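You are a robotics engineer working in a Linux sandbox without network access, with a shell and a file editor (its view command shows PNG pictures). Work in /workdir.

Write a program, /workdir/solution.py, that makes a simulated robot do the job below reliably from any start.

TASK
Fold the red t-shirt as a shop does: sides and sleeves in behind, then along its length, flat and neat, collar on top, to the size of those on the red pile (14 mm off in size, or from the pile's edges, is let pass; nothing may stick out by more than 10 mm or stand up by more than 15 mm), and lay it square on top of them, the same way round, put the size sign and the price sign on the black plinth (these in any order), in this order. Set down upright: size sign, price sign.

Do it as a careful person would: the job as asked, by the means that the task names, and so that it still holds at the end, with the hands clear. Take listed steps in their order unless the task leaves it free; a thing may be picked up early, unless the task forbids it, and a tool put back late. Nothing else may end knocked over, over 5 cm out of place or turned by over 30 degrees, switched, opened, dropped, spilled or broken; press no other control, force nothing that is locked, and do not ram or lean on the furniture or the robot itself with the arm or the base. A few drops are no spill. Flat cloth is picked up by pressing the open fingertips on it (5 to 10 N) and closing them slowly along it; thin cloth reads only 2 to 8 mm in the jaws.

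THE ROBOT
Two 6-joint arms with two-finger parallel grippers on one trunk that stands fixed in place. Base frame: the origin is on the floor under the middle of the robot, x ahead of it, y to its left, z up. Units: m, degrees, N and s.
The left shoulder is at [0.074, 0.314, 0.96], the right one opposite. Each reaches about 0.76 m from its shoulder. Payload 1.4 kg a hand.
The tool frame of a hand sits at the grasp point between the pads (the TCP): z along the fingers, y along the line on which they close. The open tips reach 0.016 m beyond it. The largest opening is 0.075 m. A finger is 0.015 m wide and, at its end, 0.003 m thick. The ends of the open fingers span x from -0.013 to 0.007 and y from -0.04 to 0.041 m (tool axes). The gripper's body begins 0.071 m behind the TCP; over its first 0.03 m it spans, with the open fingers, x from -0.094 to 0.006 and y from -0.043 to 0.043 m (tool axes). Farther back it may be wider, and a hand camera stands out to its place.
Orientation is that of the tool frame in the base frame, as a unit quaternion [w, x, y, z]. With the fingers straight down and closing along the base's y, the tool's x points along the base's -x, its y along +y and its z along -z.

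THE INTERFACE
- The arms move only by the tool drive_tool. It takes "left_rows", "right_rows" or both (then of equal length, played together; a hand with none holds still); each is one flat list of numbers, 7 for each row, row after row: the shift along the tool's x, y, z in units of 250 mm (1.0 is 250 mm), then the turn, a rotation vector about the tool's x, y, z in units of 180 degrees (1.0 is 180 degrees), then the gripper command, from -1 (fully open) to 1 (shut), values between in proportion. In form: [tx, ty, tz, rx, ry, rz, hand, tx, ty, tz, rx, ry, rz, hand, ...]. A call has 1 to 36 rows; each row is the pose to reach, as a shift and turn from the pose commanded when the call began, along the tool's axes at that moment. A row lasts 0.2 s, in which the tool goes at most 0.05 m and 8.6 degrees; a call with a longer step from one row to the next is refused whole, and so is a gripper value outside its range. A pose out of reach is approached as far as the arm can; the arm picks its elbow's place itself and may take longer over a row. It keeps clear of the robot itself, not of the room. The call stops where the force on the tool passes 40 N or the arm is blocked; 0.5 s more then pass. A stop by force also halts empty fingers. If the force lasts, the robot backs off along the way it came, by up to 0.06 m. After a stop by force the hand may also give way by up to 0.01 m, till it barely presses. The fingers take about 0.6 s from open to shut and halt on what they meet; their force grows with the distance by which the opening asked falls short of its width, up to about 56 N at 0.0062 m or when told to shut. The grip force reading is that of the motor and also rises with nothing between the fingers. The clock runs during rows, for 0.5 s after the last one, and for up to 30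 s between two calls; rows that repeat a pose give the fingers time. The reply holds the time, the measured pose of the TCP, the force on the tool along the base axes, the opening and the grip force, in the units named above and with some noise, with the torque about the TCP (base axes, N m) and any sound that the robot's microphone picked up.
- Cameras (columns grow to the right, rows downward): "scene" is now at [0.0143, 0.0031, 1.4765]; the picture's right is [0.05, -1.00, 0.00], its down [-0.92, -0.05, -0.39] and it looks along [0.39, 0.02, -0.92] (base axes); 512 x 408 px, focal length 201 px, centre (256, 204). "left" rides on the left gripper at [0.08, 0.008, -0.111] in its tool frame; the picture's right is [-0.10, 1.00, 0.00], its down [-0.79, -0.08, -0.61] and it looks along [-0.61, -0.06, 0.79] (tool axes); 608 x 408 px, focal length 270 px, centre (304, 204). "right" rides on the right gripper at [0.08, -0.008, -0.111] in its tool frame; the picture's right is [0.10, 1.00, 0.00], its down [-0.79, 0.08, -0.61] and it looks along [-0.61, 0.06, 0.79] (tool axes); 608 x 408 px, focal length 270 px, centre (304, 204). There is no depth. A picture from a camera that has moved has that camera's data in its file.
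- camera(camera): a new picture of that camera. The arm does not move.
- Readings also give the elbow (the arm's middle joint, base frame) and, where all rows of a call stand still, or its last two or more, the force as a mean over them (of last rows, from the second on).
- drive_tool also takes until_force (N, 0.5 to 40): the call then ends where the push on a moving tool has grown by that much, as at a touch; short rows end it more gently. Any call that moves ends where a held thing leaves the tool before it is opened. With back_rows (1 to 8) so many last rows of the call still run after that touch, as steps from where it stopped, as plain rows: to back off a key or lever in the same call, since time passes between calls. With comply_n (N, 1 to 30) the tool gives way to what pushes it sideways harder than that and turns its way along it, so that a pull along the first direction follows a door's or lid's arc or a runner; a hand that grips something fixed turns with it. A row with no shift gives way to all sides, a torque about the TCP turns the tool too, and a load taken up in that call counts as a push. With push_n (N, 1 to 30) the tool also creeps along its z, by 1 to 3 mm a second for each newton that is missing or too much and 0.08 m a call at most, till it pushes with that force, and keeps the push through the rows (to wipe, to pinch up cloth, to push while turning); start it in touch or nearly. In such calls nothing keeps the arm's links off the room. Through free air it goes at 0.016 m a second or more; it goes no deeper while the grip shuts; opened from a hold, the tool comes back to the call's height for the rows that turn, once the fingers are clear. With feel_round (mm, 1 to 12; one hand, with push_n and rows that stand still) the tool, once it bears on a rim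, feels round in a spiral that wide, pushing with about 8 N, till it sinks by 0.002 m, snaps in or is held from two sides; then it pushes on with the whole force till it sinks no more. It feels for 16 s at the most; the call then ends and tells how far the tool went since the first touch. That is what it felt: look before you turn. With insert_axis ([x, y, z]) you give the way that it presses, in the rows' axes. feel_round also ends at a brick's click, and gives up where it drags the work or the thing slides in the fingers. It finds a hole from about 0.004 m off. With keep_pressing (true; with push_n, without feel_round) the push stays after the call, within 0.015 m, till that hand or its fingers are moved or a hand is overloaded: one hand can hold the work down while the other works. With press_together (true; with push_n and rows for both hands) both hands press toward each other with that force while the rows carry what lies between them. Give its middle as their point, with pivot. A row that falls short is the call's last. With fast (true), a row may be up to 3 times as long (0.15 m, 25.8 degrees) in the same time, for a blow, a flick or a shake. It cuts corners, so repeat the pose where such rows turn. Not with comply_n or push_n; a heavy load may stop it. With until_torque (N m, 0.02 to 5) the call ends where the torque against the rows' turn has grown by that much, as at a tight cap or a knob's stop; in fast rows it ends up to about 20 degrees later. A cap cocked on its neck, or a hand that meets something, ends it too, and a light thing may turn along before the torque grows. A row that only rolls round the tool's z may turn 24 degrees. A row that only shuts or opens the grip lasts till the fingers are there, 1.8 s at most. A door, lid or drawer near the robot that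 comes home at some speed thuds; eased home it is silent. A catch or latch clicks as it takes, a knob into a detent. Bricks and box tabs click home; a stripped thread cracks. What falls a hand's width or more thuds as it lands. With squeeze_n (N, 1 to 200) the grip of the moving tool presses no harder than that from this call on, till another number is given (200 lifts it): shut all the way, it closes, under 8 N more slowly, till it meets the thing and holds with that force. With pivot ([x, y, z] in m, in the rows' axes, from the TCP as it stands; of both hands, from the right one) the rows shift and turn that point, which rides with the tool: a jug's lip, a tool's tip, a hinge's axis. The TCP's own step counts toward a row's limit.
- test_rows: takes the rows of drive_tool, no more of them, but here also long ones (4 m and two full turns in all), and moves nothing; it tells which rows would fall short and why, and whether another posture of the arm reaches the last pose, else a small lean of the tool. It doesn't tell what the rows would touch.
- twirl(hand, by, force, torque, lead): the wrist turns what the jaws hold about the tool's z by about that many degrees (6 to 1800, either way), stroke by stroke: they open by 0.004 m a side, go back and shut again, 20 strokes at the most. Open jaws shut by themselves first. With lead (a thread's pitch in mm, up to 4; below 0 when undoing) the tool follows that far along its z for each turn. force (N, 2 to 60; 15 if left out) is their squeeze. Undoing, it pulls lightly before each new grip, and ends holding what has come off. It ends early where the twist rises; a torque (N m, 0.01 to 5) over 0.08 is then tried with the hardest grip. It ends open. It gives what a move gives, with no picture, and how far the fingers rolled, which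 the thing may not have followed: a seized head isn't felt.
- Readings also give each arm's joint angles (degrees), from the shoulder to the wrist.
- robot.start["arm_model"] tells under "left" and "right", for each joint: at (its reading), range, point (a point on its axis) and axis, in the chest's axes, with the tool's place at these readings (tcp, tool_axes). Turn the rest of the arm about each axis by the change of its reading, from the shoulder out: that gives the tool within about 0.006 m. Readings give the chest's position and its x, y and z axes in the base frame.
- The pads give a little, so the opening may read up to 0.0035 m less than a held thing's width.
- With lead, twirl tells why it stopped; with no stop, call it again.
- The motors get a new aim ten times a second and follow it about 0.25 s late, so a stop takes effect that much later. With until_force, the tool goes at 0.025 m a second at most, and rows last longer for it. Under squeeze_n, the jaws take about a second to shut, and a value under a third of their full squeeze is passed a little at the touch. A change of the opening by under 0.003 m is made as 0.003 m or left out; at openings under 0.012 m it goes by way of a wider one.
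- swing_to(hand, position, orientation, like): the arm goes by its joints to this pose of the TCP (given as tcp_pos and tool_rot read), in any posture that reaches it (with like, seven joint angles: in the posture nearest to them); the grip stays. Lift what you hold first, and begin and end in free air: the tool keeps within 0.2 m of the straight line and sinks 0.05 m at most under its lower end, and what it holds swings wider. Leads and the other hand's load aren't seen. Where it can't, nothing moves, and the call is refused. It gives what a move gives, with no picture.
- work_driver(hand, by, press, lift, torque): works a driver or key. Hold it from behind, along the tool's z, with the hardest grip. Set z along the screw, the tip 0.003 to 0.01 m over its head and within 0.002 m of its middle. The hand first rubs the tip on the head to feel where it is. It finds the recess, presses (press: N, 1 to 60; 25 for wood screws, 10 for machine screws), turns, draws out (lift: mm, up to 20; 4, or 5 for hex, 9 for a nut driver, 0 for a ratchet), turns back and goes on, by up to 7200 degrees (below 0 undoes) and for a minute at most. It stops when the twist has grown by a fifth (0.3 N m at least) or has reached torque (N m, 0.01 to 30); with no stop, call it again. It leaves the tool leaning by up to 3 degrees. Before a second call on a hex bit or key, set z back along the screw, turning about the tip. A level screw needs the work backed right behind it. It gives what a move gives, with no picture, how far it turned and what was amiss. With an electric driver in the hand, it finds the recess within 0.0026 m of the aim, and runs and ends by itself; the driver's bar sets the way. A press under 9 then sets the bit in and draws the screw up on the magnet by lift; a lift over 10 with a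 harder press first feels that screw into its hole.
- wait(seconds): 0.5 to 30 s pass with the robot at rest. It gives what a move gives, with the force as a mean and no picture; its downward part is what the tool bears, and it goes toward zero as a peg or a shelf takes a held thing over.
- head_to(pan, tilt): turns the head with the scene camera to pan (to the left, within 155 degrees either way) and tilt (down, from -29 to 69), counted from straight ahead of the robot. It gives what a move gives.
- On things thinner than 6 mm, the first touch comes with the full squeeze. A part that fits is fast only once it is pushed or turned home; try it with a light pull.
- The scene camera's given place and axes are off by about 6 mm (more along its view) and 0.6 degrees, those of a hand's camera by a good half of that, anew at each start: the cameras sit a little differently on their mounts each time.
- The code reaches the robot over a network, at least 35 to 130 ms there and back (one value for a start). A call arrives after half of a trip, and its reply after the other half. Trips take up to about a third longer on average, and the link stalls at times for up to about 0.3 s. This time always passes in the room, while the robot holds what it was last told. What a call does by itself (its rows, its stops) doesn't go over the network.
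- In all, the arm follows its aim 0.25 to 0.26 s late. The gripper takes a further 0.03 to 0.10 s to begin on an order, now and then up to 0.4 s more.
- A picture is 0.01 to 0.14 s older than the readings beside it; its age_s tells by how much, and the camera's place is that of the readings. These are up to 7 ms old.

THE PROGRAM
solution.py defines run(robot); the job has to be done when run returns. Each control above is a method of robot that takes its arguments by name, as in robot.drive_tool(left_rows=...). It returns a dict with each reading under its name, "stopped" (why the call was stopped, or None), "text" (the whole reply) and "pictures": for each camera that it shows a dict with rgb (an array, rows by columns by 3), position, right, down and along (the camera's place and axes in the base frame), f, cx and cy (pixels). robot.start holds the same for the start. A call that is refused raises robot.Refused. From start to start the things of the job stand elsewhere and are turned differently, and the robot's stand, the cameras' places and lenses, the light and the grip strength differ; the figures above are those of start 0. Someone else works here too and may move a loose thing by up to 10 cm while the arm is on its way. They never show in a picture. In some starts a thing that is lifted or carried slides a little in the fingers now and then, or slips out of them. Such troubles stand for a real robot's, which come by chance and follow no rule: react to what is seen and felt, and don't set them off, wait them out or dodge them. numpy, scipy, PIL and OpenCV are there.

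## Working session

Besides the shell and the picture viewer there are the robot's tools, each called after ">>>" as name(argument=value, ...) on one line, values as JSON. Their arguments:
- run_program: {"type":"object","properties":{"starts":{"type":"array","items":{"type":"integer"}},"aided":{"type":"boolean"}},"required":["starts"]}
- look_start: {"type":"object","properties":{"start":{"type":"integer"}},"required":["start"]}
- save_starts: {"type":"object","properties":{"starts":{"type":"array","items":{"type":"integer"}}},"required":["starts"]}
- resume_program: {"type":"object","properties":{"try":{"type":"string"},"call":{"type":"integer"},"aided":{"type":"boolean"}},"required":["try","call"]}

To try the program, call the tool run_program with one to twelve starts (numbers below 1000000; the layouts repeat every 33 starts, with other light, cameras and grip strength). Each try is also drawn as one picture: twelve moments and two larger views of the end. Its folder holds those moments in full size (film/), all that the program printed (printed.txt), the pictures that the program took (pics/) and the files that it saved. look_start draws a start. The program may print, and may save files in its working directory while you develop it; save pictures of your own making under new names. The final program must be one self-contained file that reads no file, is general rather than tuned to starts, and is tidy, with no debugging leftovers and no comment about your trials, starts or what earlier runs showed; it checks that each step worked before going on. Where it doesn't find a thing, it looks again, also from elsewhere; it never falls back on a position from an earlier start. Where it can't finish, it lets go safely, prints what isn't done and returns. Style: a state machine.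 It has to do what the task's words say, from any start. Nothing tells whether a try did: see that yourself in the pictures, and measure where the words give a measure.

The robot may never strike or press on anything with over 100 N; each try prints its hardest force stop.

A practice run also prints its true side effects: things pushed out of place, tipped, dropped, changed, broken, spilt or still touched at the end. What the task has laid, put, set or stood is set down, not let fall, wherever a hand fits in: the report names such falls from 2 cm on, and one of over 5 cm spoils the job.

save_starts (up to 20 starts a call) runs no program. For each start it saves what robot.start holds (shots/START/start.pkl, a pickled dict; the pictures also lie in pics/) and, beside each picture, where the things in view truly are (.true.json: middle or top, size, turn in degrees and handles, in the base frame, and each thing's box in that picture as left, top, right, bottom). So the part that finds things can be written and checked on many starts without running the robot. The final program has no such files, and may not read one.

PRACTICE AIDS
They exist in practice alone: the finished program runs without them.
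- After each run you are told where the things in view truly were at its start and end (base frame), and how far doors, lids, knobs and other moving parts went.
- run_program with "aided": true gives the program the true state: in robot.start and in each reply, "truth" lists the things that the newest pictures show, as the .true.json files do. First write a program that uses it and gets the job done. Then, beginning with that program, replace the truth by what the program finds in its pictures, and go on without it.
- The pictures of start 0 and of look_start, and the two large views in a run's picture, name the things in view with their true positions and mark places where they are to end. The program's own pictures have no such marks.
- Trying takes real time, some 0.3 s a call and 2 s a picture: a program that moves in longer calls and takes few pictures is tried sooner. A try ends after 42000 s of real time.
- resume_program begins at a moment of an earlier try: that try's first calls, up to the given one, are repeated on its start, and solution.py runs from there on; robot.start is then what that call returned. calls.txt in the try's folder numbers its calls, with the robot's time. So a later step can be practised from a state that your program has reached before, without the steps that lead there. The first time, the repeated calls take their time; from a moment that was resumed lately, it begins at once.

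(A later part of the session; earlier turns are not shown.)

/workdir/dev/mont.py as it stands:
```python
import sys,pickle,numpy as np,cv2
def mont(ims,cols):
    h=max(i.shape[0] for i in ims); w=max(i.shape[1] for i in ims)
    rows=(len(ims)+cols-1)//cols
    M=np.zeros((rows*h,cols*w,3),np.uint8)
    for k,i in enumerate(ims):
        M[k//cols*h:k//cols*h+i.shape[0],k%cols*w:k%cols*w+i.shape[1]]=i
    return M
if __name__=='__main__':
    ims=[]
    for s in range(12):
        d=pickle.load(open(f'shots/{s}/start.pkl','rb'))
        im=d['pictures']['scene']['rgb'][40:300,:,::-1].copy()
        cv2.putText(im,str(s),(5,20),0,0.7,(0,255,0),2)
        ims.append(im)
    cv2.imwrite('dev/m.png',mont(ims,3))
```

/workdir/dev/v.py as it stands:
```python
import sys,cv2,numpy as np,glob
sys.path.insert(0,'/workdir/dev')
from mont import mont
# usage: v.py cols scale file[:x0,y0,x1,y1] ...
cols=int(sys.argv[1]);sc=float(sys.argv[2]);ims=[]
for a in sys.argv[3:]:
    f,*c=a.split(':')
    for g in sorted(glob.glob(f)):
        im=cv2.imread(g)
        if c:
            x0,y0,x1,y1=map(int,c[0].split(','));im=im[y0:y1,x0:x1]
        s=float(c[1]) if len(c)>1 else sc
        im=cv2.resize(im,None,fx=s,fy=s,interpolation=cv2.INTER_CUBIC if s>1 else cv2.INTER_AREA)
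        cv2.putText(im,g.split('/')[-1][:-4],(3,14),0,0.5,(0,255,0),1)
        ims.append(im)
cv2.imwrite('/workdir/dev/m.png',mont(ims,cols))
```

View /workdir/dev/m2.png

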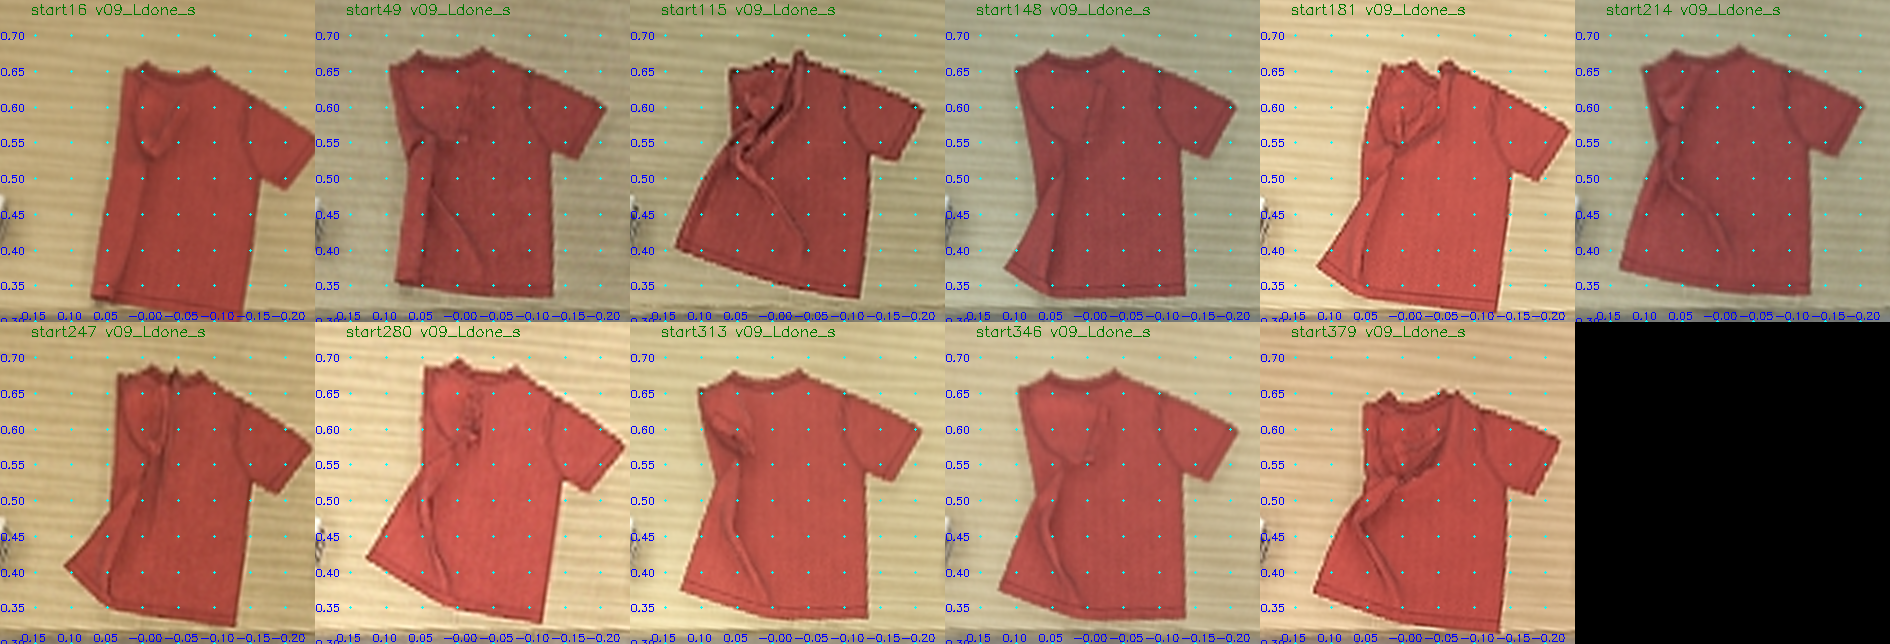

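View /workdir/dev/m.png

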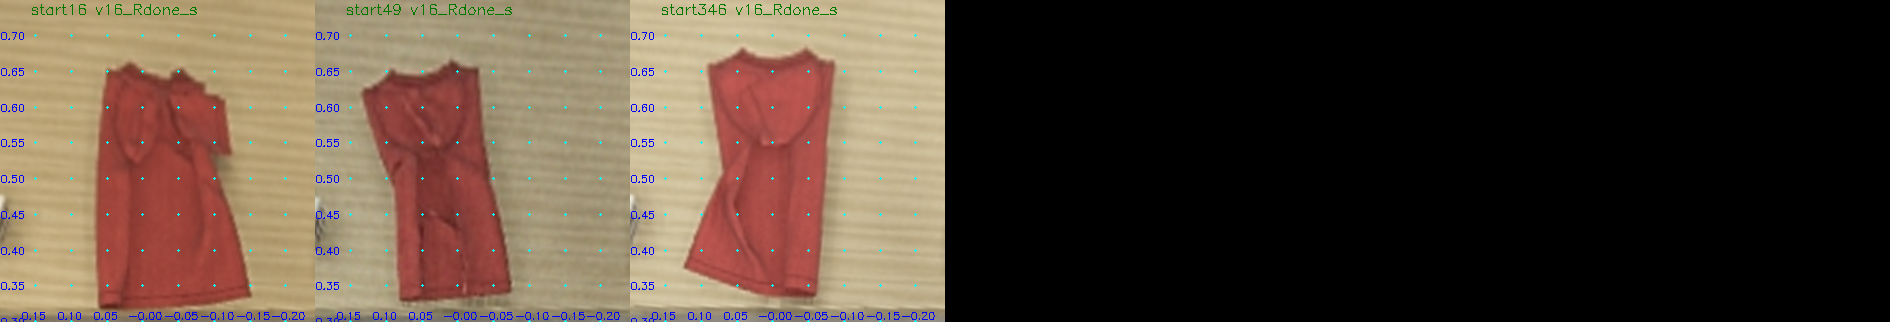

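```bash
cd /workdir; python3 dev/ortho.py 6 0.24,0.75,-0.24,0.24,0.745,0.0015 runs/009_start16/v*end_s.png runs/009_start49/v*end_s.png runs/009_start346/v*end_s.png runs/008_start15/v*end_s.png runs/008_start10/v*end_s.png runs/008_start3/v*end_s.png;  cp dev/m.png dev/m2.png; python3 dev/v.py 3 1 runs/009_start16/v0[468]*.png runs/009_start148/v0[468]*.png  runs/009_start346/v0[48]*.png runs/009_start346/v17*.png; grep -B1 -A1 NOTOK runs/009_start*/log.txt | cut -c1-330
```

```text
runs/009_start115/log.txt-  pic v15_Rdone_r
runs/009_start115/log.txt:  t=116.3 r n=23 tip=[ 164.6 -566.9  259.1] d=[-8. -3. 26.] z=[-0.09 -0.02 -1.  ] F=[1.5, -3.2, 2.2] w=74.7 gf=0.1 wall=351   NOTOK
runs/009_start115/log.txt-Traceback (most recent call last):
--
runs/009_start148/log.txt-  pic v15_Rdone_r
runs/009_start148/log.txt:  t=125.1 r n=23 tip=[ 167.3 -565.2  249.8] d=[-4. -3. 17.] z=[-0.07 -0.02 -1.  ] F=[2.1, -4.0, 1.5] w=75.0 gf=0.0 wall=352   NOTOK
runs/009_start148/log.txt-Traceback (most recent call last):
--
runs/009_start181/log.txt-  pic v15_Rdone_r
runs/009_start181/log.txt:  t=121.2 r n=23 tip=[ 165.1 -566.3  263.4] d=[-9. -3. 30.] z=[-0.1  -0.02 -0.99] F=[1.5, -4.8, 2.7] w=74.8 gf=0.0 wall=364   NOTOK
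runs/009_start181/log.txt-Traceback (most recent call last):
--
runs/009_start214/log.txt-  pic v15_Rdone_r
runs/009_start214/log.txt:  t=120.2 r n=24 tip=[ 161.6 -567.7  267.4] d=[-11.  -4.  34.] z=[-0.1  -0.03 -0.99] F=[2.3, -5.6, 2.9] w=74.8 gf=0.2 wall=322   NOTOK
runs/009_start214/log.txt-Traceback (most recent call last):
--
runs/009_start247/log.txt-  pic v15_Rdone_r
runs/009_start247/log.txt:  t=122.8 r n=23 tip=[ 169.2 -568.6  264.5] d=[-3. -7. 31.] z=[-0.1  -0.02 -0.99] F=[2.4, -4.6, 2.2] w=74.9 gf=0.0 wall=355   NOTOK
runs/009_start247/log.txt-Traceback (most recent call last):
--
runs/009_start280/log.txt-  pic v15_Rdone_r
runs/009_start280/log.txt:  t=126.8 r n=24 tip=[ 167.8 -572.3  264.8] d=[-4. -9. 31.] z=[-0.1  -0.03 -0.99] F=[-1.0, 2.8, -1.1] w=74.9 gf=0.0 wall=373   NOTOK
runs/009_start280/log.txt-Traceback (most recent call last):
--
runs/009_start313/log.txt-  t=110.2 r n=4 tip=[561.3 -20.   80.1] d=[-1. -0.  0.] z=[ 0.43  0.01 -0.9 ] F=[-8.5, -5.9, -0.7] w=30.5 gf=0.2 wall=303   
runs/009_start313/log.txt:  t=112.2 r n=7 tip=[462.8  -0.3 162.7] d=[13. 10.  2.] z=[ 0.17  0.11 -0.98] F=[-0.4, -0.7, -1.3] w=74.6 gf=0.2 wall=304   NOTOK
runs/009_start313/log.txt-Traceback (most recent call last):
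--
runs/009_start379/log.txt-  t=114.8 r n=4 tip=[568.8 -31.6  71.6] d=[ 1. -2. -9.] z=[ 0.34  0.39 -0.86] F=[3.1, 1.6, -2.5] w=30.0 gf=0.1 wall=362   
runs/009_start379/log.txt:  t=117.2 r n=8 tip=[467.2 -11.8 169.6] d=[13. 10.  5.] z=[ 0.18  0.11 -0.98] F=[-2.2, -3.1, 0.6] w=75.0 gf=0.1 wall=365   NOTOK
runs/009_start379/log.txt-Traceback (most recent call last):
--
runs/009_start82/log.txt-  t=82.4 l n=4 tip=[569.5 -29.3  75.4] d=[ 1. -2. -5.] z=[ 0.44 -0.25 -0.86] F=[9.8, -6.8, -1.0] w=29.6 gf=0.0 wall=207   
runs/009_start82/log.txt:  t=83.5 l n=6 tip=[525.  -21.5 142. ] d=[ 76. -29. -20.] z=[ 0.35 -0.21 -0.91] F=[-4.9, 2.2, 0.8] w=75.1 gf=0.1 wall=209  ["left hand out of reach, approached as far as the arm can: row 3 (row 3: the arm can't take that pose from this posture; short by 0.007 m and 2.0 degrees)"] NOTOK
runs/009_start82/log.txt-Traceback (most recent call last):
```

View /workdir/dev/m2.png

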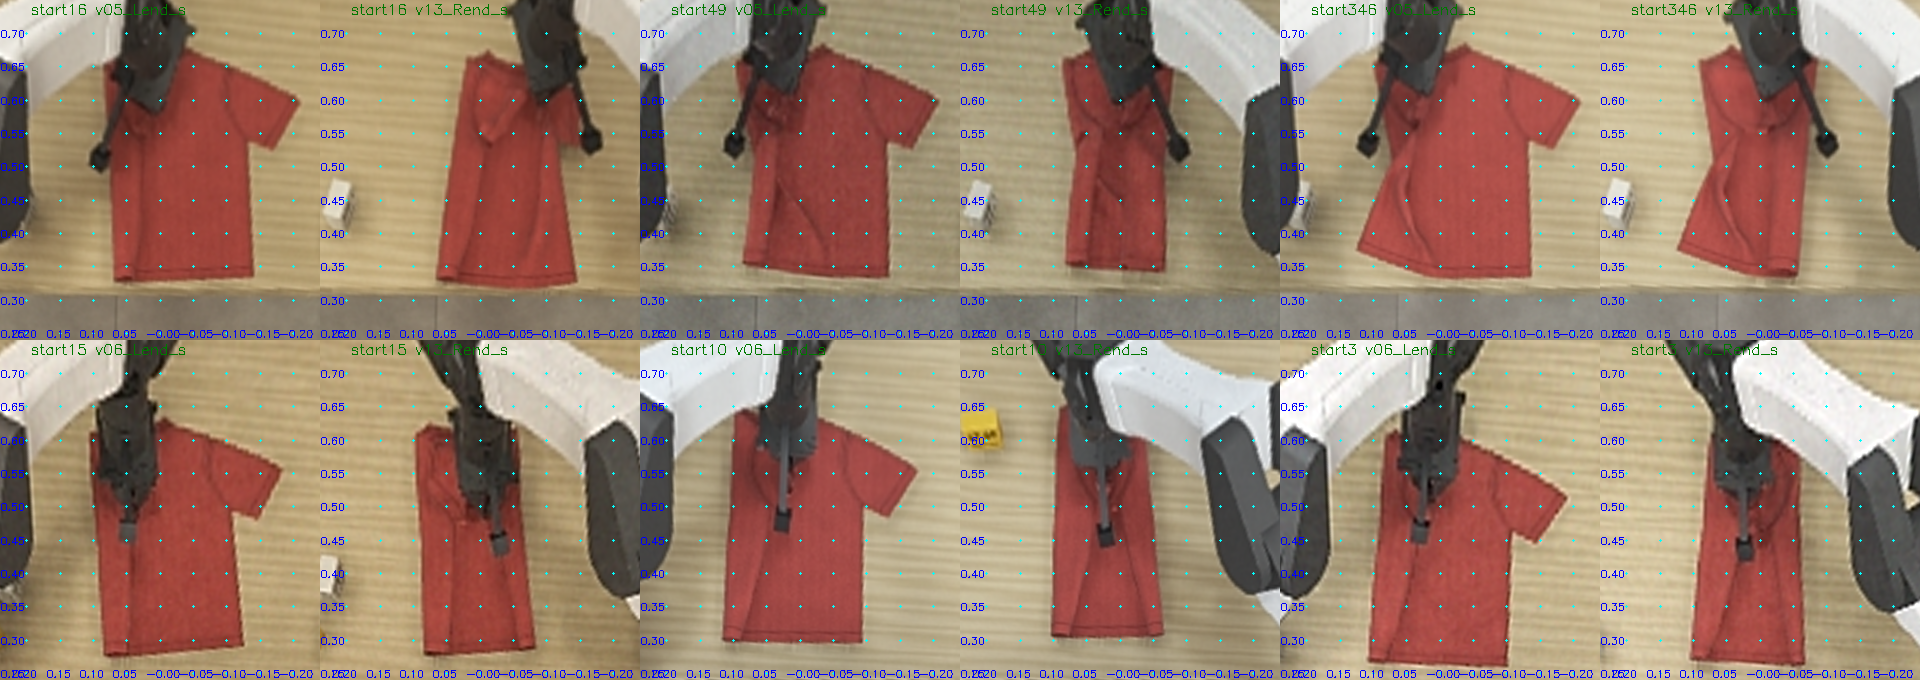

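View /workdir/dev/m.png

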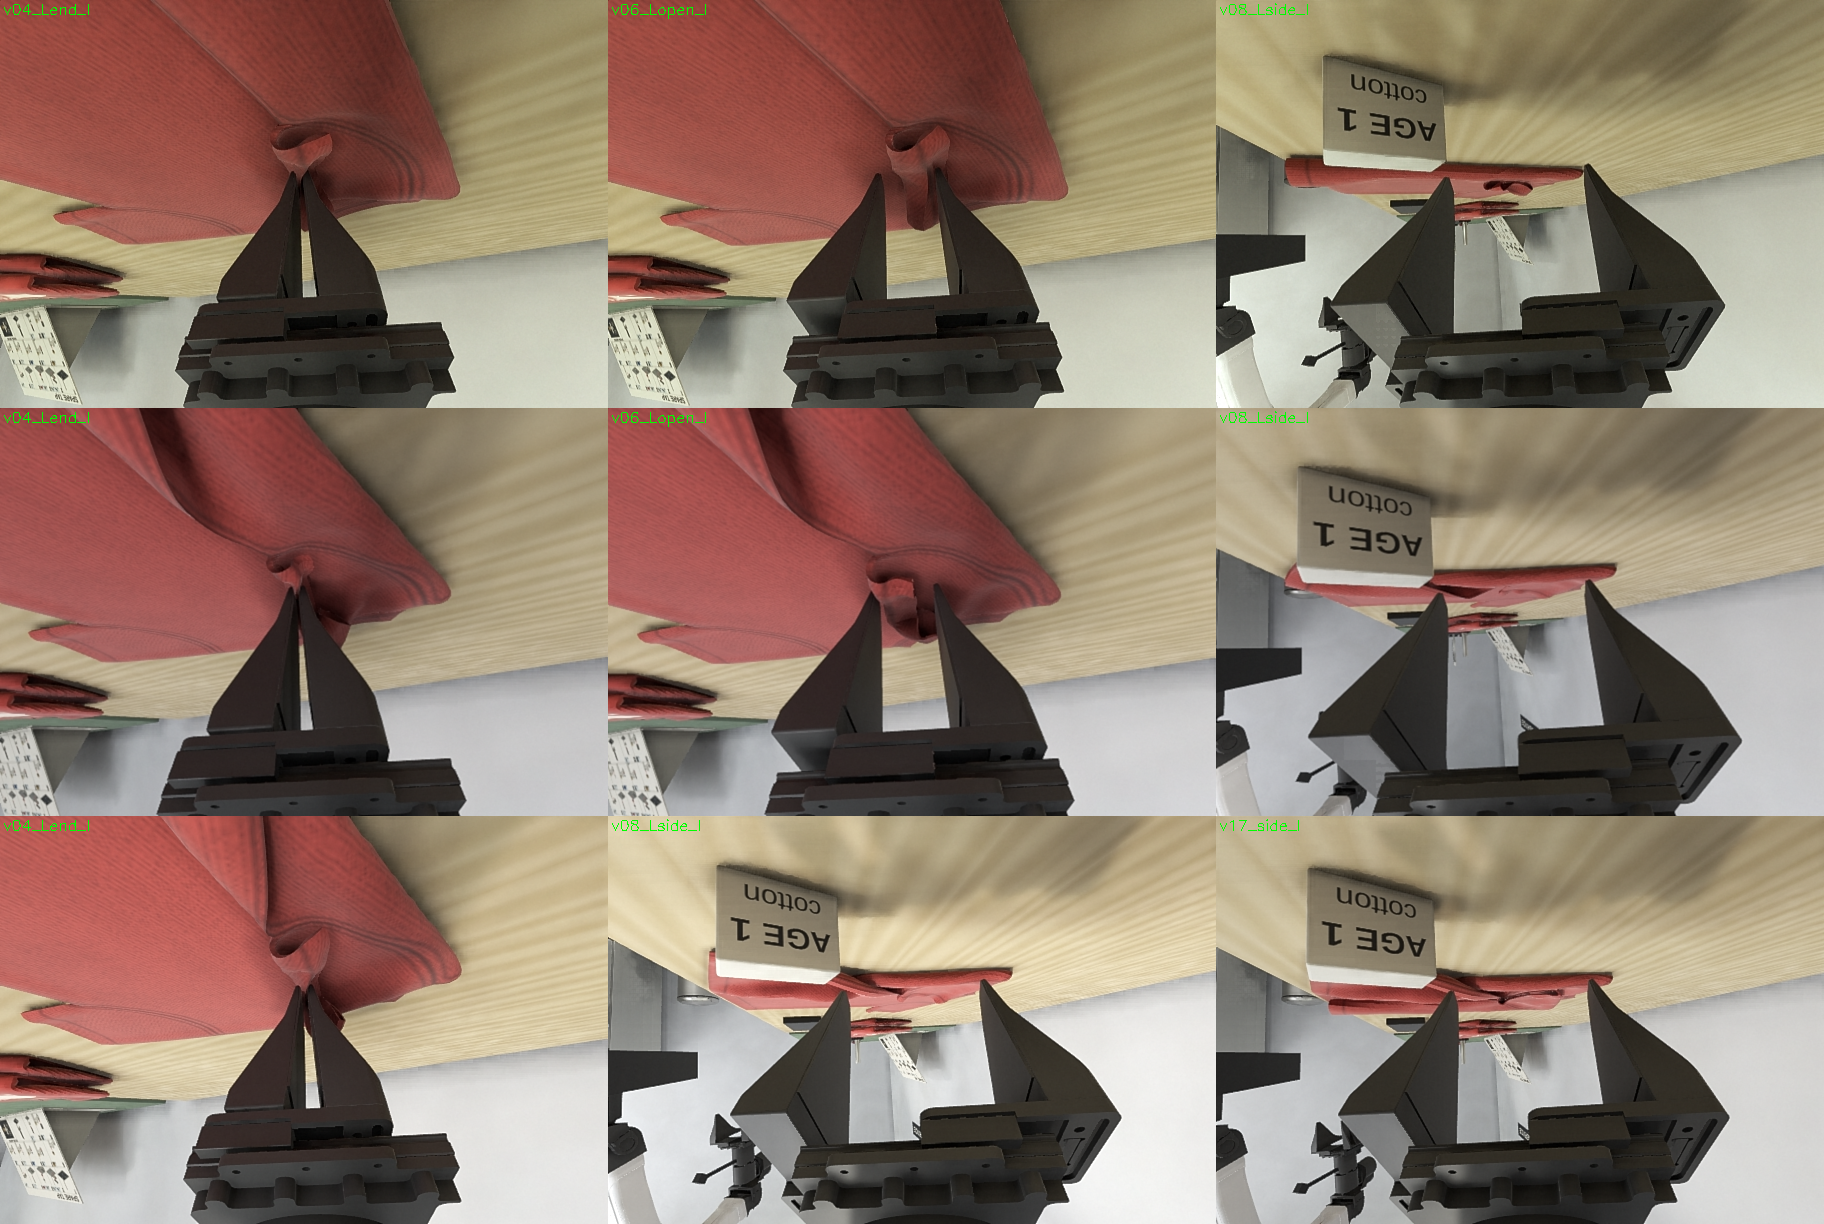

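```bash
cd /workdir; for s in 16 49 82 115 148 181 214 247 280 313 346 379; do echo "== $s $(grep '^L ' runs/009_start$s/log.txt | cut -c34-)"; grep -A1 -E "(end|done)_s" runs/009_start$s/log.txt | grep truth | cut -c1-170; grep -E "push_n|n=6 .*w=[0-9]\.[0-9] " runs/009_start$s/log.txt | cut -c1-125 | grep -E "w=[0-9]\."; grep -A1 "open_" runs/009_start$s/log.txt | grep tip | cut -c1-70; done; python3 dev/ortho.py 4 0.47,0.72,-0.14,0.14,0.75,0.0006 runs/009_start{16,49,148,181,214,346}/v*done_[lr].png
```

```text
== 16 f': 0.5, 'opening': 0.03, 'du': 0.0, 'dv': 0.0, 'cyaw': 30.7, 'eyaw': -30.7, 'zend': 0.012, 'sweep': 0.008, 'mode': 'axis', 'arc': 0.8}
   truth [0.522, -0.011, 0.745] top 0.772 [[0.346, -0.132, 0.742], [0.34, 0.056, 0.747], [0.624, 0.009, 0.766], [0.618, -0.192, 0.742]] [0.68, 0.02, 0.742]
   truth [0.503, -0.041, 0.745] top 0.767 [[0.312, -0.128, 0.732], [0.341, 0.057, 0.747], [0.607, -0.041, 0.762], [0.571, -0.234, 0.742]] [0.66, -0.036, 0.742]
   truth [0.513, -0.032, 0.748] top 0.77 [[0.338, -0.137, 0.742], [0.34, 0.051, 0.747], [0.614, -0.043, 0.762], [0.628, -0.127, 0.745]] [0.667, -0.043, 0.742]
   truth [0.507, -0.013, 0.747] top 0.772 [[0.347, -0.142, 0.742], [0.33, 0.045, 0.747], [0.603, 0.005, 0.765], [0.625, -0.09, 0.745]] [0.654, -0.013, 0.742]
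  t=72.0 l n=6 tip=[567.9 167.7  -1. ] d=[-4.  3.  0.] z=[ 0.16  0.11 -0.98] F=[-5.3, 2.7, 8.5] w=4.0 gf=15.5 wall=94 {'push_
  t=102.7 r n=6 tip=[ 579.2 -168.6   -0.4] d=[ 0. -3. -1.] z=[ 0.22 -0.13 -0.97] F=[-6.7, -3.0, 8.1] w=4.8 gf=5.7 wall=278 {'
  t=79.4 l n=6 tip=[553.1 -43.7   5.6] d=[ 4. -1. -2.] z=[ 0.43 -0.22 
  t=109.9 r n=6 tip=[576.1 -35.4   5.2] d=[ 5. -0. -3.] z=[ 0.38  0.15
== 49 f': 0.5, 'opening': 0.03, 'du': 0.02, 'dv': 0.0, 'cyaw': 30.7, 'eyaw': -30.7, 'zend': 0.012, 'sweep': 0.008, 'mode': 'pos', 'arc': 0.8}
   truth [0.529, -0.009, 0.746] top 0.777 [[0.344, -0.125, 0.743], [0.361, 0.06, 0.75], [0.647, 0.019, 0.775], [0.618, -0.192, 0.742]] [0.681, 0.02, 0.742]
   truth [0.528, -0.01, 0.745] top 0.765 [[0.344, -0.125, 0.743], [0.361, 0.062, 0.753], [0.637, -0.017, 0.756], [0.618, -0.192, 0.742]] [0.681, 0.02, 0.742]
   truth [0.532, 0.01, 0.748] top 0.779 [[0.357, 0.006, 0.758], [0.361, 0.056, 0.753], [0.636, -0.024, 0.75], [0.638, 0.025, 0.777]] [0.68, 0.006, 0.742]
   truth [0.514, 0.036, 0.748] top 0.774 [[0.345, -0.003, 0.757], [0.341, 0.056, 0.757], [0.62, 0.022, 0.748], [0.615, 0.078, 0.769]] [0.657, 0.059, 0.742]
  t=72.7 l n=6 tip=[571.  167.1  -0.9] d=[-1.  3.  7.] z=[ 0.17  0.11 -0.98] F=[-9.9, 3.3, 7.1] w=2.5 gf=60.6 wall=99   
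  t=103.8 r n=6 tip=[ 577.2 -164.2    0.6] d=[-3. -1.  6.] z=[ 0.21 -0.13 -0.97] F=[-10.1, -3.9, 9.2] w=5.0 gf=6.2 wall=264  
  t=80.8 l n=6 tip=[575.7 -37.2  10.4] d=[3. 1. 2.] z=[ 0.47 -0.25 -0.
  t=111.3 r n=6 tip=[566.9  51.3  12.2] d=[0. 2. 4.] z=[ 0.46  0.28 -0
== 82 f': 0.5, 'opening': 0.03, 'du': 0.02, 'dv': 0.015, 'cyaw': 30.7, 'eyaw': -30.7, 'zend': 0.012, 'sweep': 0.013, 'mode': 'axis', 'arc': 0.8}
   truth [0.527, -0.007, 0.745] top 0.771 [[0.344, -0.129, 0.742], [0.381, 0.135, 0.744], [0.644, 0.027, 0.767], [0.617, -0.194, 0.742]] [0.68, 0.018, 0.742]
  t=74.0 l n=6 tip=[568.5 165.5  -0. ] d=[-3.  1. -0.] z=[ 0.17  0.11 -0.98] F=[-8.3, 3.5, 7.7] w=2.7 gf=58.6 wall=93 {'push_
  t=80.8 l n=6 tip=[568.4 -30.    9.6] d=[ 0. -3. -3.] z=[ 0.45 -0.25 
== 115 f': 0.5, 'opening': 0.03, 'du': 0.04, 'dv': 0.015, 'cyaw': 30.7, 'eyaw': -30.7, 'zend': 0.012, 'sweep': 0.008, 'mode': 'push', 'arc': 0.8}
   truth [0.538, -0.003, 0.745] top 0.771 [[0.344, -0.114, 0.743], [0.399, 0.136, 0.764], [0.666, 0.035, 0.767], [0.618, -0.191, 0.742]] [0.682, 0.019, 0.742]
   truth [0.531, -0.017, 0.746] top 0.771 [[0.338, -0.112, 0.742], [0.41, 0.146, 0.748], [0.65, -0.013, 0.764], [0.612, -0.198, 0.742]] [0.656, -0.027, 0.748]
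   truth [0.552, -0.012, 0.75] top 0.78 [[0.419, -0.152, 0.742], [0.393, 0.11, 0.75], [0.659, -0.003, 0.764], [0.681, -0.065, 0.76]] [0.665, -0.019, 0.749]
  t=70.3 l n=6 tip=[574.4 170.4  -0.9] d=[-1.  5. -0.] z=[ 0.18  0.12 -0.98] F=[-5.9, 2.5, 9.1] w=4.2 gf=12.6 wall=90 {'push_
  t=100.6 r n=6 tip=[ 586.4 -165.6   -0.3] d=[ 1. -4. -1.] z=[ 0.25 -0.14 -0.96] F=[-5.5, -3.2, 8.2] w=4.2 gf=12.2 wall=250 {
  t=77.1 l n=6 tip=[603.  -19.4   5.8] d=[ 7.  2. -2.] z=[ 0.53 -0.27 
  t=107.7 r n=6 tip=[626.2 -22.5   5.4] d=[ 5. -0. -2.] z=[ 0.55  0.21
== 148 f': 0.25, 'opening': 0.03, 'du': 0.02, 'dv': 0.01, 'cyaw': 30.7, 'eyaw': -30.7, 'zend': 0.012, 'sweep': 0.008, 'mode': 'pos', 'arc': 0.8}
   truth [0.525, -0.007, 0.745] top 0.777 [[0.344, -0.13, 0.742], [0.381, 0.126, 0.743], [0.637, 0.043, 0.769], [0.616, -0.193, 0.742]] [0.678, 0.02, 0.742]
   truth [0.524, -0.009, 0.744] top 0.765 [[0.344, -0.13, 0.742], [0.381, 0.126, 0.744], [0.633, -0.009, 0.756], [0.616, -0.193, 0.742]] [0.678, 0.02, 0.742]
   truth [0.532, 0.003, 0.748] top 0.779 [[0.403, -0.138, 0.761], [0.373, 0.11, 0.745], [0.632, -0.019, 0.75], [0.64, -0.02, 0.77]] [0.677, 0.008, 0.742]
  t=76.8 l n=6 tip=[551.4 157.6  -0.3] d=[-5.  3.  7.] z=[ 0.11  0.08 -0.99] F=[-7.0, 2.8, 5.5] w=2.7 gf=60.7 wall=89   
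  t=108.7 r n=6 tip=[ 561.7 -154.1   -0. ] d=[-1. -1.  6.] z=[ 0.15 -0.09 -0.98] F=[-4.2, -2.6, 4.6] w=2.7 gf=60.5 wall=251  
  t=84.6 l n=6 tip=[551.1 -21.4  10.1] d=[-1. -2.  2.] z=[ 0.39 -0.21 
  t=116.3 r n=6 tip=[555.6  24.3  11.6] d=[1. 2. 4.] z=[ 0.4   0.23 -0
== 181 f': 0.75, 'opening': 0.03, 'du': 0.02, 'dv': 0.01, 'cyaw': 30.7, 'eyaw': -30.7, 'zend': 0.012, 'sweep': 0.008, 'mode': 'axis', 'arc': 0.8}
   truth [0.526, -0.008, 0.745] top 0.782 [[0.345, -0.129, 0.742], [0.381, 0.13, 0.743], [0.634, 0.011, 0.764], [0.617, -0.194, 0.742]] [0.681, 0.018, 0.742]
   truth [0.514, -0.029, 0.745] top 0.775 [[0.324, -0.125, 0.742], [0.387, 0.131, 0.743], [0.61, -0.035, 0.772], [0.589, -0.218, 0.743]] [0.653, -0.045, 0.742]
   truth [0.531, -0.02, 0.749] top 0.778 [[0.382, -0.15, 0.742], [0.377, 0.111, 0.745], [0.621, -0.03, 0.77], [0.661, -0.07, 0.754]] [0.667, -0.034, 0.742]
  t=72.8 l n=6 tip=[587.  176.5  -0.3] d=[-3.  1.  0.] z=[ 0.24  0.15 -0.96] F=[2.3, 0.6, 10.1] w=2.7 gf=60.2 wall=92 {'push_
  t=105.2 r n=6 tip=[ 597.1 -181.5    0.4] d=[ 2. -5. -1.] z=[ 0.28 -0.17 -0.95] F=[-6.0, -3.1, 7.8] w=1.7 gf=60.3 wall=277 {
  t=81.2 l n=6 tip=[586.6 -44.5   6.1] d=[ 2. -2. -2.] z=[ 0.51 -0.28 
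  t=112.7 r n=6 tip=[616.6 -15.8   6.2] d=[ 7. -2. -2.] z=[ 0.53  0.22
== 214 f': 0.5, 'opening': 0.04, 'du': 0.02, 'dv': 0.01, 'cyaw': 30.7, 'eyaw': -30.7, 'zend': 0.012, 'sweep': 0.0, 'mode': 'pos', 'arc': 0.8}
   truth [0.532, 0.0, 0.745] top 0.778 [[0.345, -0.119, 0.743], [0.382, 0.147, 0.749], [0.648, 0.049, 0.772], [0.619, -0.189, 0.742]] [0.681, 0.024, 0.742]
   truth [0.532, 0.0, 0.745] top 0.774 [[0.345, -0.119, 0.743], [0.382, 0.148, 0.745], [0.653, 0.047, 0.764], [0.619, -0.189, 0.742]] [0.681, 0.024, 0.742]
   truth [0.537, 0.011, 0.749] top 0.777 [[0.389, -0.115, 0.742], [0.381, 0.135, 0.748], [0.654, 0.033, 0.761], [0.637, 0.004, 0.773]] [0.681, 0.007, 0.742]
  t=75.7 l n=6 tip=[578.1 158.2   0.7] d=[-2.  4.  8.] z=[ 0.2   0.13 -0.97] F=[-4.4, 2.5, 7.7] w=3.8 gf=18.5 wall=93   
  t=105.6 r n=6 tip=[ 588.2 -154.9    1.4] d=[-1. -3.  7.] z=[ 0.27 -0.15 -0.95] F=[4.1, -0.2, 6.1] w=2.9 gf=59.9 wall=233   
  t=83.3 l n=4 tip=[605.1  35.   81.8] d=[ 2. -0.  2.] z=[ 0.45 -0.23 
  t=112.8 r n=4 tip=[597.7  -7.1  81.1] d=[-2.  0.  1.] z=[ 0.44  0.3 
== 247 f': 0.5, 'opening': 0.03, 'du': 0.02, 'dv': 0.01, 'cyaw': 30.7, 'eyaw': 0.0, 'zend': 0.012, 'sweep': 0.008, 'mode': 'axis', 'arc': 0.8}
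   truth [0.528, -0.008, 0.745] top 0.778 [[0.346, -0.128, 0.742], [0.39, 0.125, 0.744], [0.636, 0.044, 0.772], [0.617, -0.193, 0.741]] [0.682, 0.019, 0.742]
   truth [0.53, -0.034, 0.745] top 0.779 [[0.333, -0.123, 0.742], [0.417, 0.121, 0.744], [0.645, -0.01, 0.773], [0.596, -0.223, 0.742]] [0.684, -0.035, 0.76]
   truth [0.541, -0.019, 0.748] top 0.778 [[0.385, -0.121, 0.742], [0.414, 0.115, 0.745], [0.649, -0.009, 0.772], [0.642, -0.088, 0.765]] [0.688, -0.036, 0.755]
  t=75.4 l n=6 tip=[568.  167.3  -1.3] d=[-5.  3.  0.] z=[ 0.17  0.12 -0.98] F=[-4.7, 2.2, 8.5] w=2.9 gf=59.6 wall=97 {'push_
  t=107.0 r n=6 tip=[ 575.3 -166.6   -0.2] d=[-4. -1. -1.] z=[ 0.21 -0.12 -0.97] F=[-4.6, -3.5, 8.3] w=2.9 gf=59.7 wall=265 {
  t=82.7 l n=6 tip=[598.3 -36.3   4.9] d=[ 2.  2. -3.] z=[ 0.69  0.03 
  t=113.5 r n=6 tip=[612.4  -5.1   5.8] d=[ 1.  1. -2.] z=[ 0.64 -0.07
== 280 f': 0.9, 'opening': 0.035, 'du': 0.02, 'dv': 0.01, 'cyaw': 0.0, 'eyaw': 0.0, 'zend': 0.012, 'sweep': 0.008, 'mode': 'axis', 'arc': 0.8}
   truth [0.533, -0.002, 0.745] top 0.779 [[0.348, -0.12, 0.742], [0.394, 0.141, 0.744], [0.635, 0.03, 0.751], [0.619, -0.188, 0.742]] [0.687, 0.023, 0.742]
   truth [0.538, -0.027, 0.745] top 0.774 [[0.336, -0.11, 0.742], [0.427, 0.139, 0.743], [0.643, -0.01, 0.755], [0.594, -0.22, 0.742]] [0.692, -0.031, 0.742]
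   truth [0.554, -0.004, 0.748] top 0.771 [[0.391, -0.093, 0.743], [0.429, 0.13, 0.744], [0.656, -0.007, 0.747], [0.654, -0.034, 0.76]] [0.702, -0.036, 0.742]
  t=76.3 l n=6 tip=[594.7 179.2   0.4] d=[4. 5. 0.] z=[ 0.29  0.02 -0.96] F=[-0.2, 3.3, 9.9] w=2.1 gf=60.2 wall=98 {'push_n':
  t=109.0 r n=6 tip=[ 606.2 -173.7   -1.3] d=[ 7. -5. -1.] z=[ 0.35 -0.01 -0.94] F=[-6.3, -2.8, 7.1] w=2.1 gf=59.5 wall=268 {
  t=84.0 l n=6 tip=[625.6 -38.    7.8] d=[ 4.  1. -0.] z=[ 0.75  0.02 
  t=116.9 r n=6 tip=[639.5  37.6   8.2] d=[ 8. -4.  0.] z=[ 0.8  -0.03
== 313 f': 0.2, 'opening': 0.03, 'du': 0.02, 'dv': 0.01, 'cyaw': 0.0, 'eyaw': 0.0, 'zend': 0.012, 'sweep': 0.0, 'mode': 'pos', 'arc': 0.8}
   truth [0.527, -0.004, 0.745] top 0.778 [[0.343, -0.126, 0.742], [0.383, 0.138, 0.744], [0.603, 0.096, 0.762], [0.613, -0.194, 0.743]] [0.68, 0.017, 0.742]
   truth [0.527, -0.004, 0.745] top 0.772 [[0.343, -0.126, 0.742], [0.383, 0.138, 0.743], [0.613, 0.088, 0.762], [0.613, -0.194, 0.743]] [0.68, 0.017, 0.742]
   truth [0.529, 0.011, 0.748] top 0.773 [[0.392, -0.101, 0.745], [0.382, 0.134, 0.744], [0.613, 0.082, 0.761], [0.586, -0.063, 0.761]] [0.679, 0.011, 0.742]
  t=75.3 l n=6 tip=[537.9 150.5  -0.8] d=[-1.  2.  7.] z=[ 0.12  0.01 -0.99] F=[4.3, 0.1, 5.0] w=2.6 gf=60.0 wall=89   
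  t=104.0 r n=6 tip=[ 543.8 -151.4   -0.1] d=[-1. -4.  6.] z=[ 0.14 -0.01 -0.99] F=[1.5, -1.3, 6.0] w=2.4 gf=60.3 wall=228   
  t=81.6 l n=4 tip=[563.1  33.8  81.1] d=[ 1. -1.  1.] z=[ 0.4   0.01 
  t=110.2 r n=4 tip=[561.3 -20.   80.1] d=[-1. -0.  0.] z=[ 0.43  0.01
== 346 f': 0.5, 'opening': 0.03, 'du': 0.02, 'dv': 0.01, 'cyaw': 30.7, 'eyaw': -30.7, 'zend': 0.012, 'sweep': 0.008, 'mode': 'pos', 'arc': 0.5}
   truth [0.527, -0.008, 0.745] top 0.782 [[0.344, -0.129, 0.742], [0.382, 0.134, 0.744], [0.639, 0.032, 0.777], [0.617, -0.194, 0.742]] [0.681, 0.017, 0.742]
   truth [0.527, -0.01, 0.744] top 0.768 [[0.344, -0.129, 0.742], [0.382, 0.134, 0.744], [0.635, -0.012, 0.757], [0.617, -0.194, 0.742]] [0.681, 0.017, 0.742]
   truth [0.529, 0.011, 0.748] top 0.782 [[0.352, -0.024, 0.746], [0.382, 0.133, 0.744], [0.634, -0.018, 0.751], [0.637, 0.01, 0.781]] [0.68, 0.008, 0.742]
   truth [0.528, 0.011, 0.747] top 0.767 [[0.352, -0.024, 0.746], [0.383, 0.133, 0.744], [0.633, -0.018, 0.752], [0.626, 0.046, 0.758]] [0.68, 0.008, 0.742]
  t=73.5 l n=6 tip=[571.7 164.7   0.6] d=[-2. -1.  8.] z=[ 0.18  0.11 -0.98] F=[-5.3, 2.4, 4.5] w=3.8 gf=18.2 wall=95   
  t=103.3 r n=6 tip=[ 577.2 -166.     1. ] d=[-2. -0.  7.] z=[ 0.22 -0.12 -0.97] F=[4.5, 0.8, 2.7] w=2.4 gf=59.6 wall=244   
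  t=80.3 l n=6 tip=[570.8 -32.5  13.1] d=[ 0. -2.  5.] z=[ 0.46 -0.25 
  t=110.5 r n=6 tip=[564.5  40.1  13.4] d=[-3.  2.  5.] z=[ 0.44  0.27
== 379 f': 0.5, 'opening': 0.03, 'du': 0.02, 'dv': 0.01, 'cyaw': 30.7, 'eyaw': -55.0, 'zend': 0.025, 'sweep': 0.008, 'mode': 'axis', 'arc': 0.8}
   truth [0.527, -0.009, 0.745] top 0.785 [[0.345, -0.129, 0.742], [0.381, 0.136, 0.744], [0.634, 0.015, 0.782], [0.617, -0.193, 0.742]] [0.68, 0.02, 0.742]
   truth [0.508, -0.025, 0.746] top 0.779 [[0.324, -0.128, 0.742], [0.38, 0.134, 0.744], [0.602, -0.041, 0.759], [0.6, -0.205, 0.742]] [0.65, -0.006, 0.742]
   truth [0.525, -0.02, 0.749] top 0.783 [[0.389, -0.168, 0.742], [0.363, 0.098, 0.745], [0.611, -0.037, 0.759], [0.644, -0.037, 0.771]] [0.659, -0.003, 0.742]
  t=73.4 l n=6 tip=[567.8 167.5  -0.9] d=[-5.  2.  0.] z=[ 0.17  0.12 -0.98] F=[-6.7, 2.0, 6.9] w=4.2 gf=11.3 wall=97 {'push_
  t=105.8 r n=6 tip=[ 580.3 -169.6   -1.4] d=[ 1. -5. -1.] z=[ 0.22 -0.13 -0.97] F=[2.9, -0.9, 9.9] w=3.9 gf=7.9 wall=292 {'p
  t=82.0 l n=7 tip=[554.6 -18.4   4. ] d=[ 4. -3. -4.] z=[ 0.34 -0.42 
  t=113.5 r n=7 tip=[575.5 -30.3   3.9] d=[ 7. -1. -4.] z=[ 0.35  0.39
```

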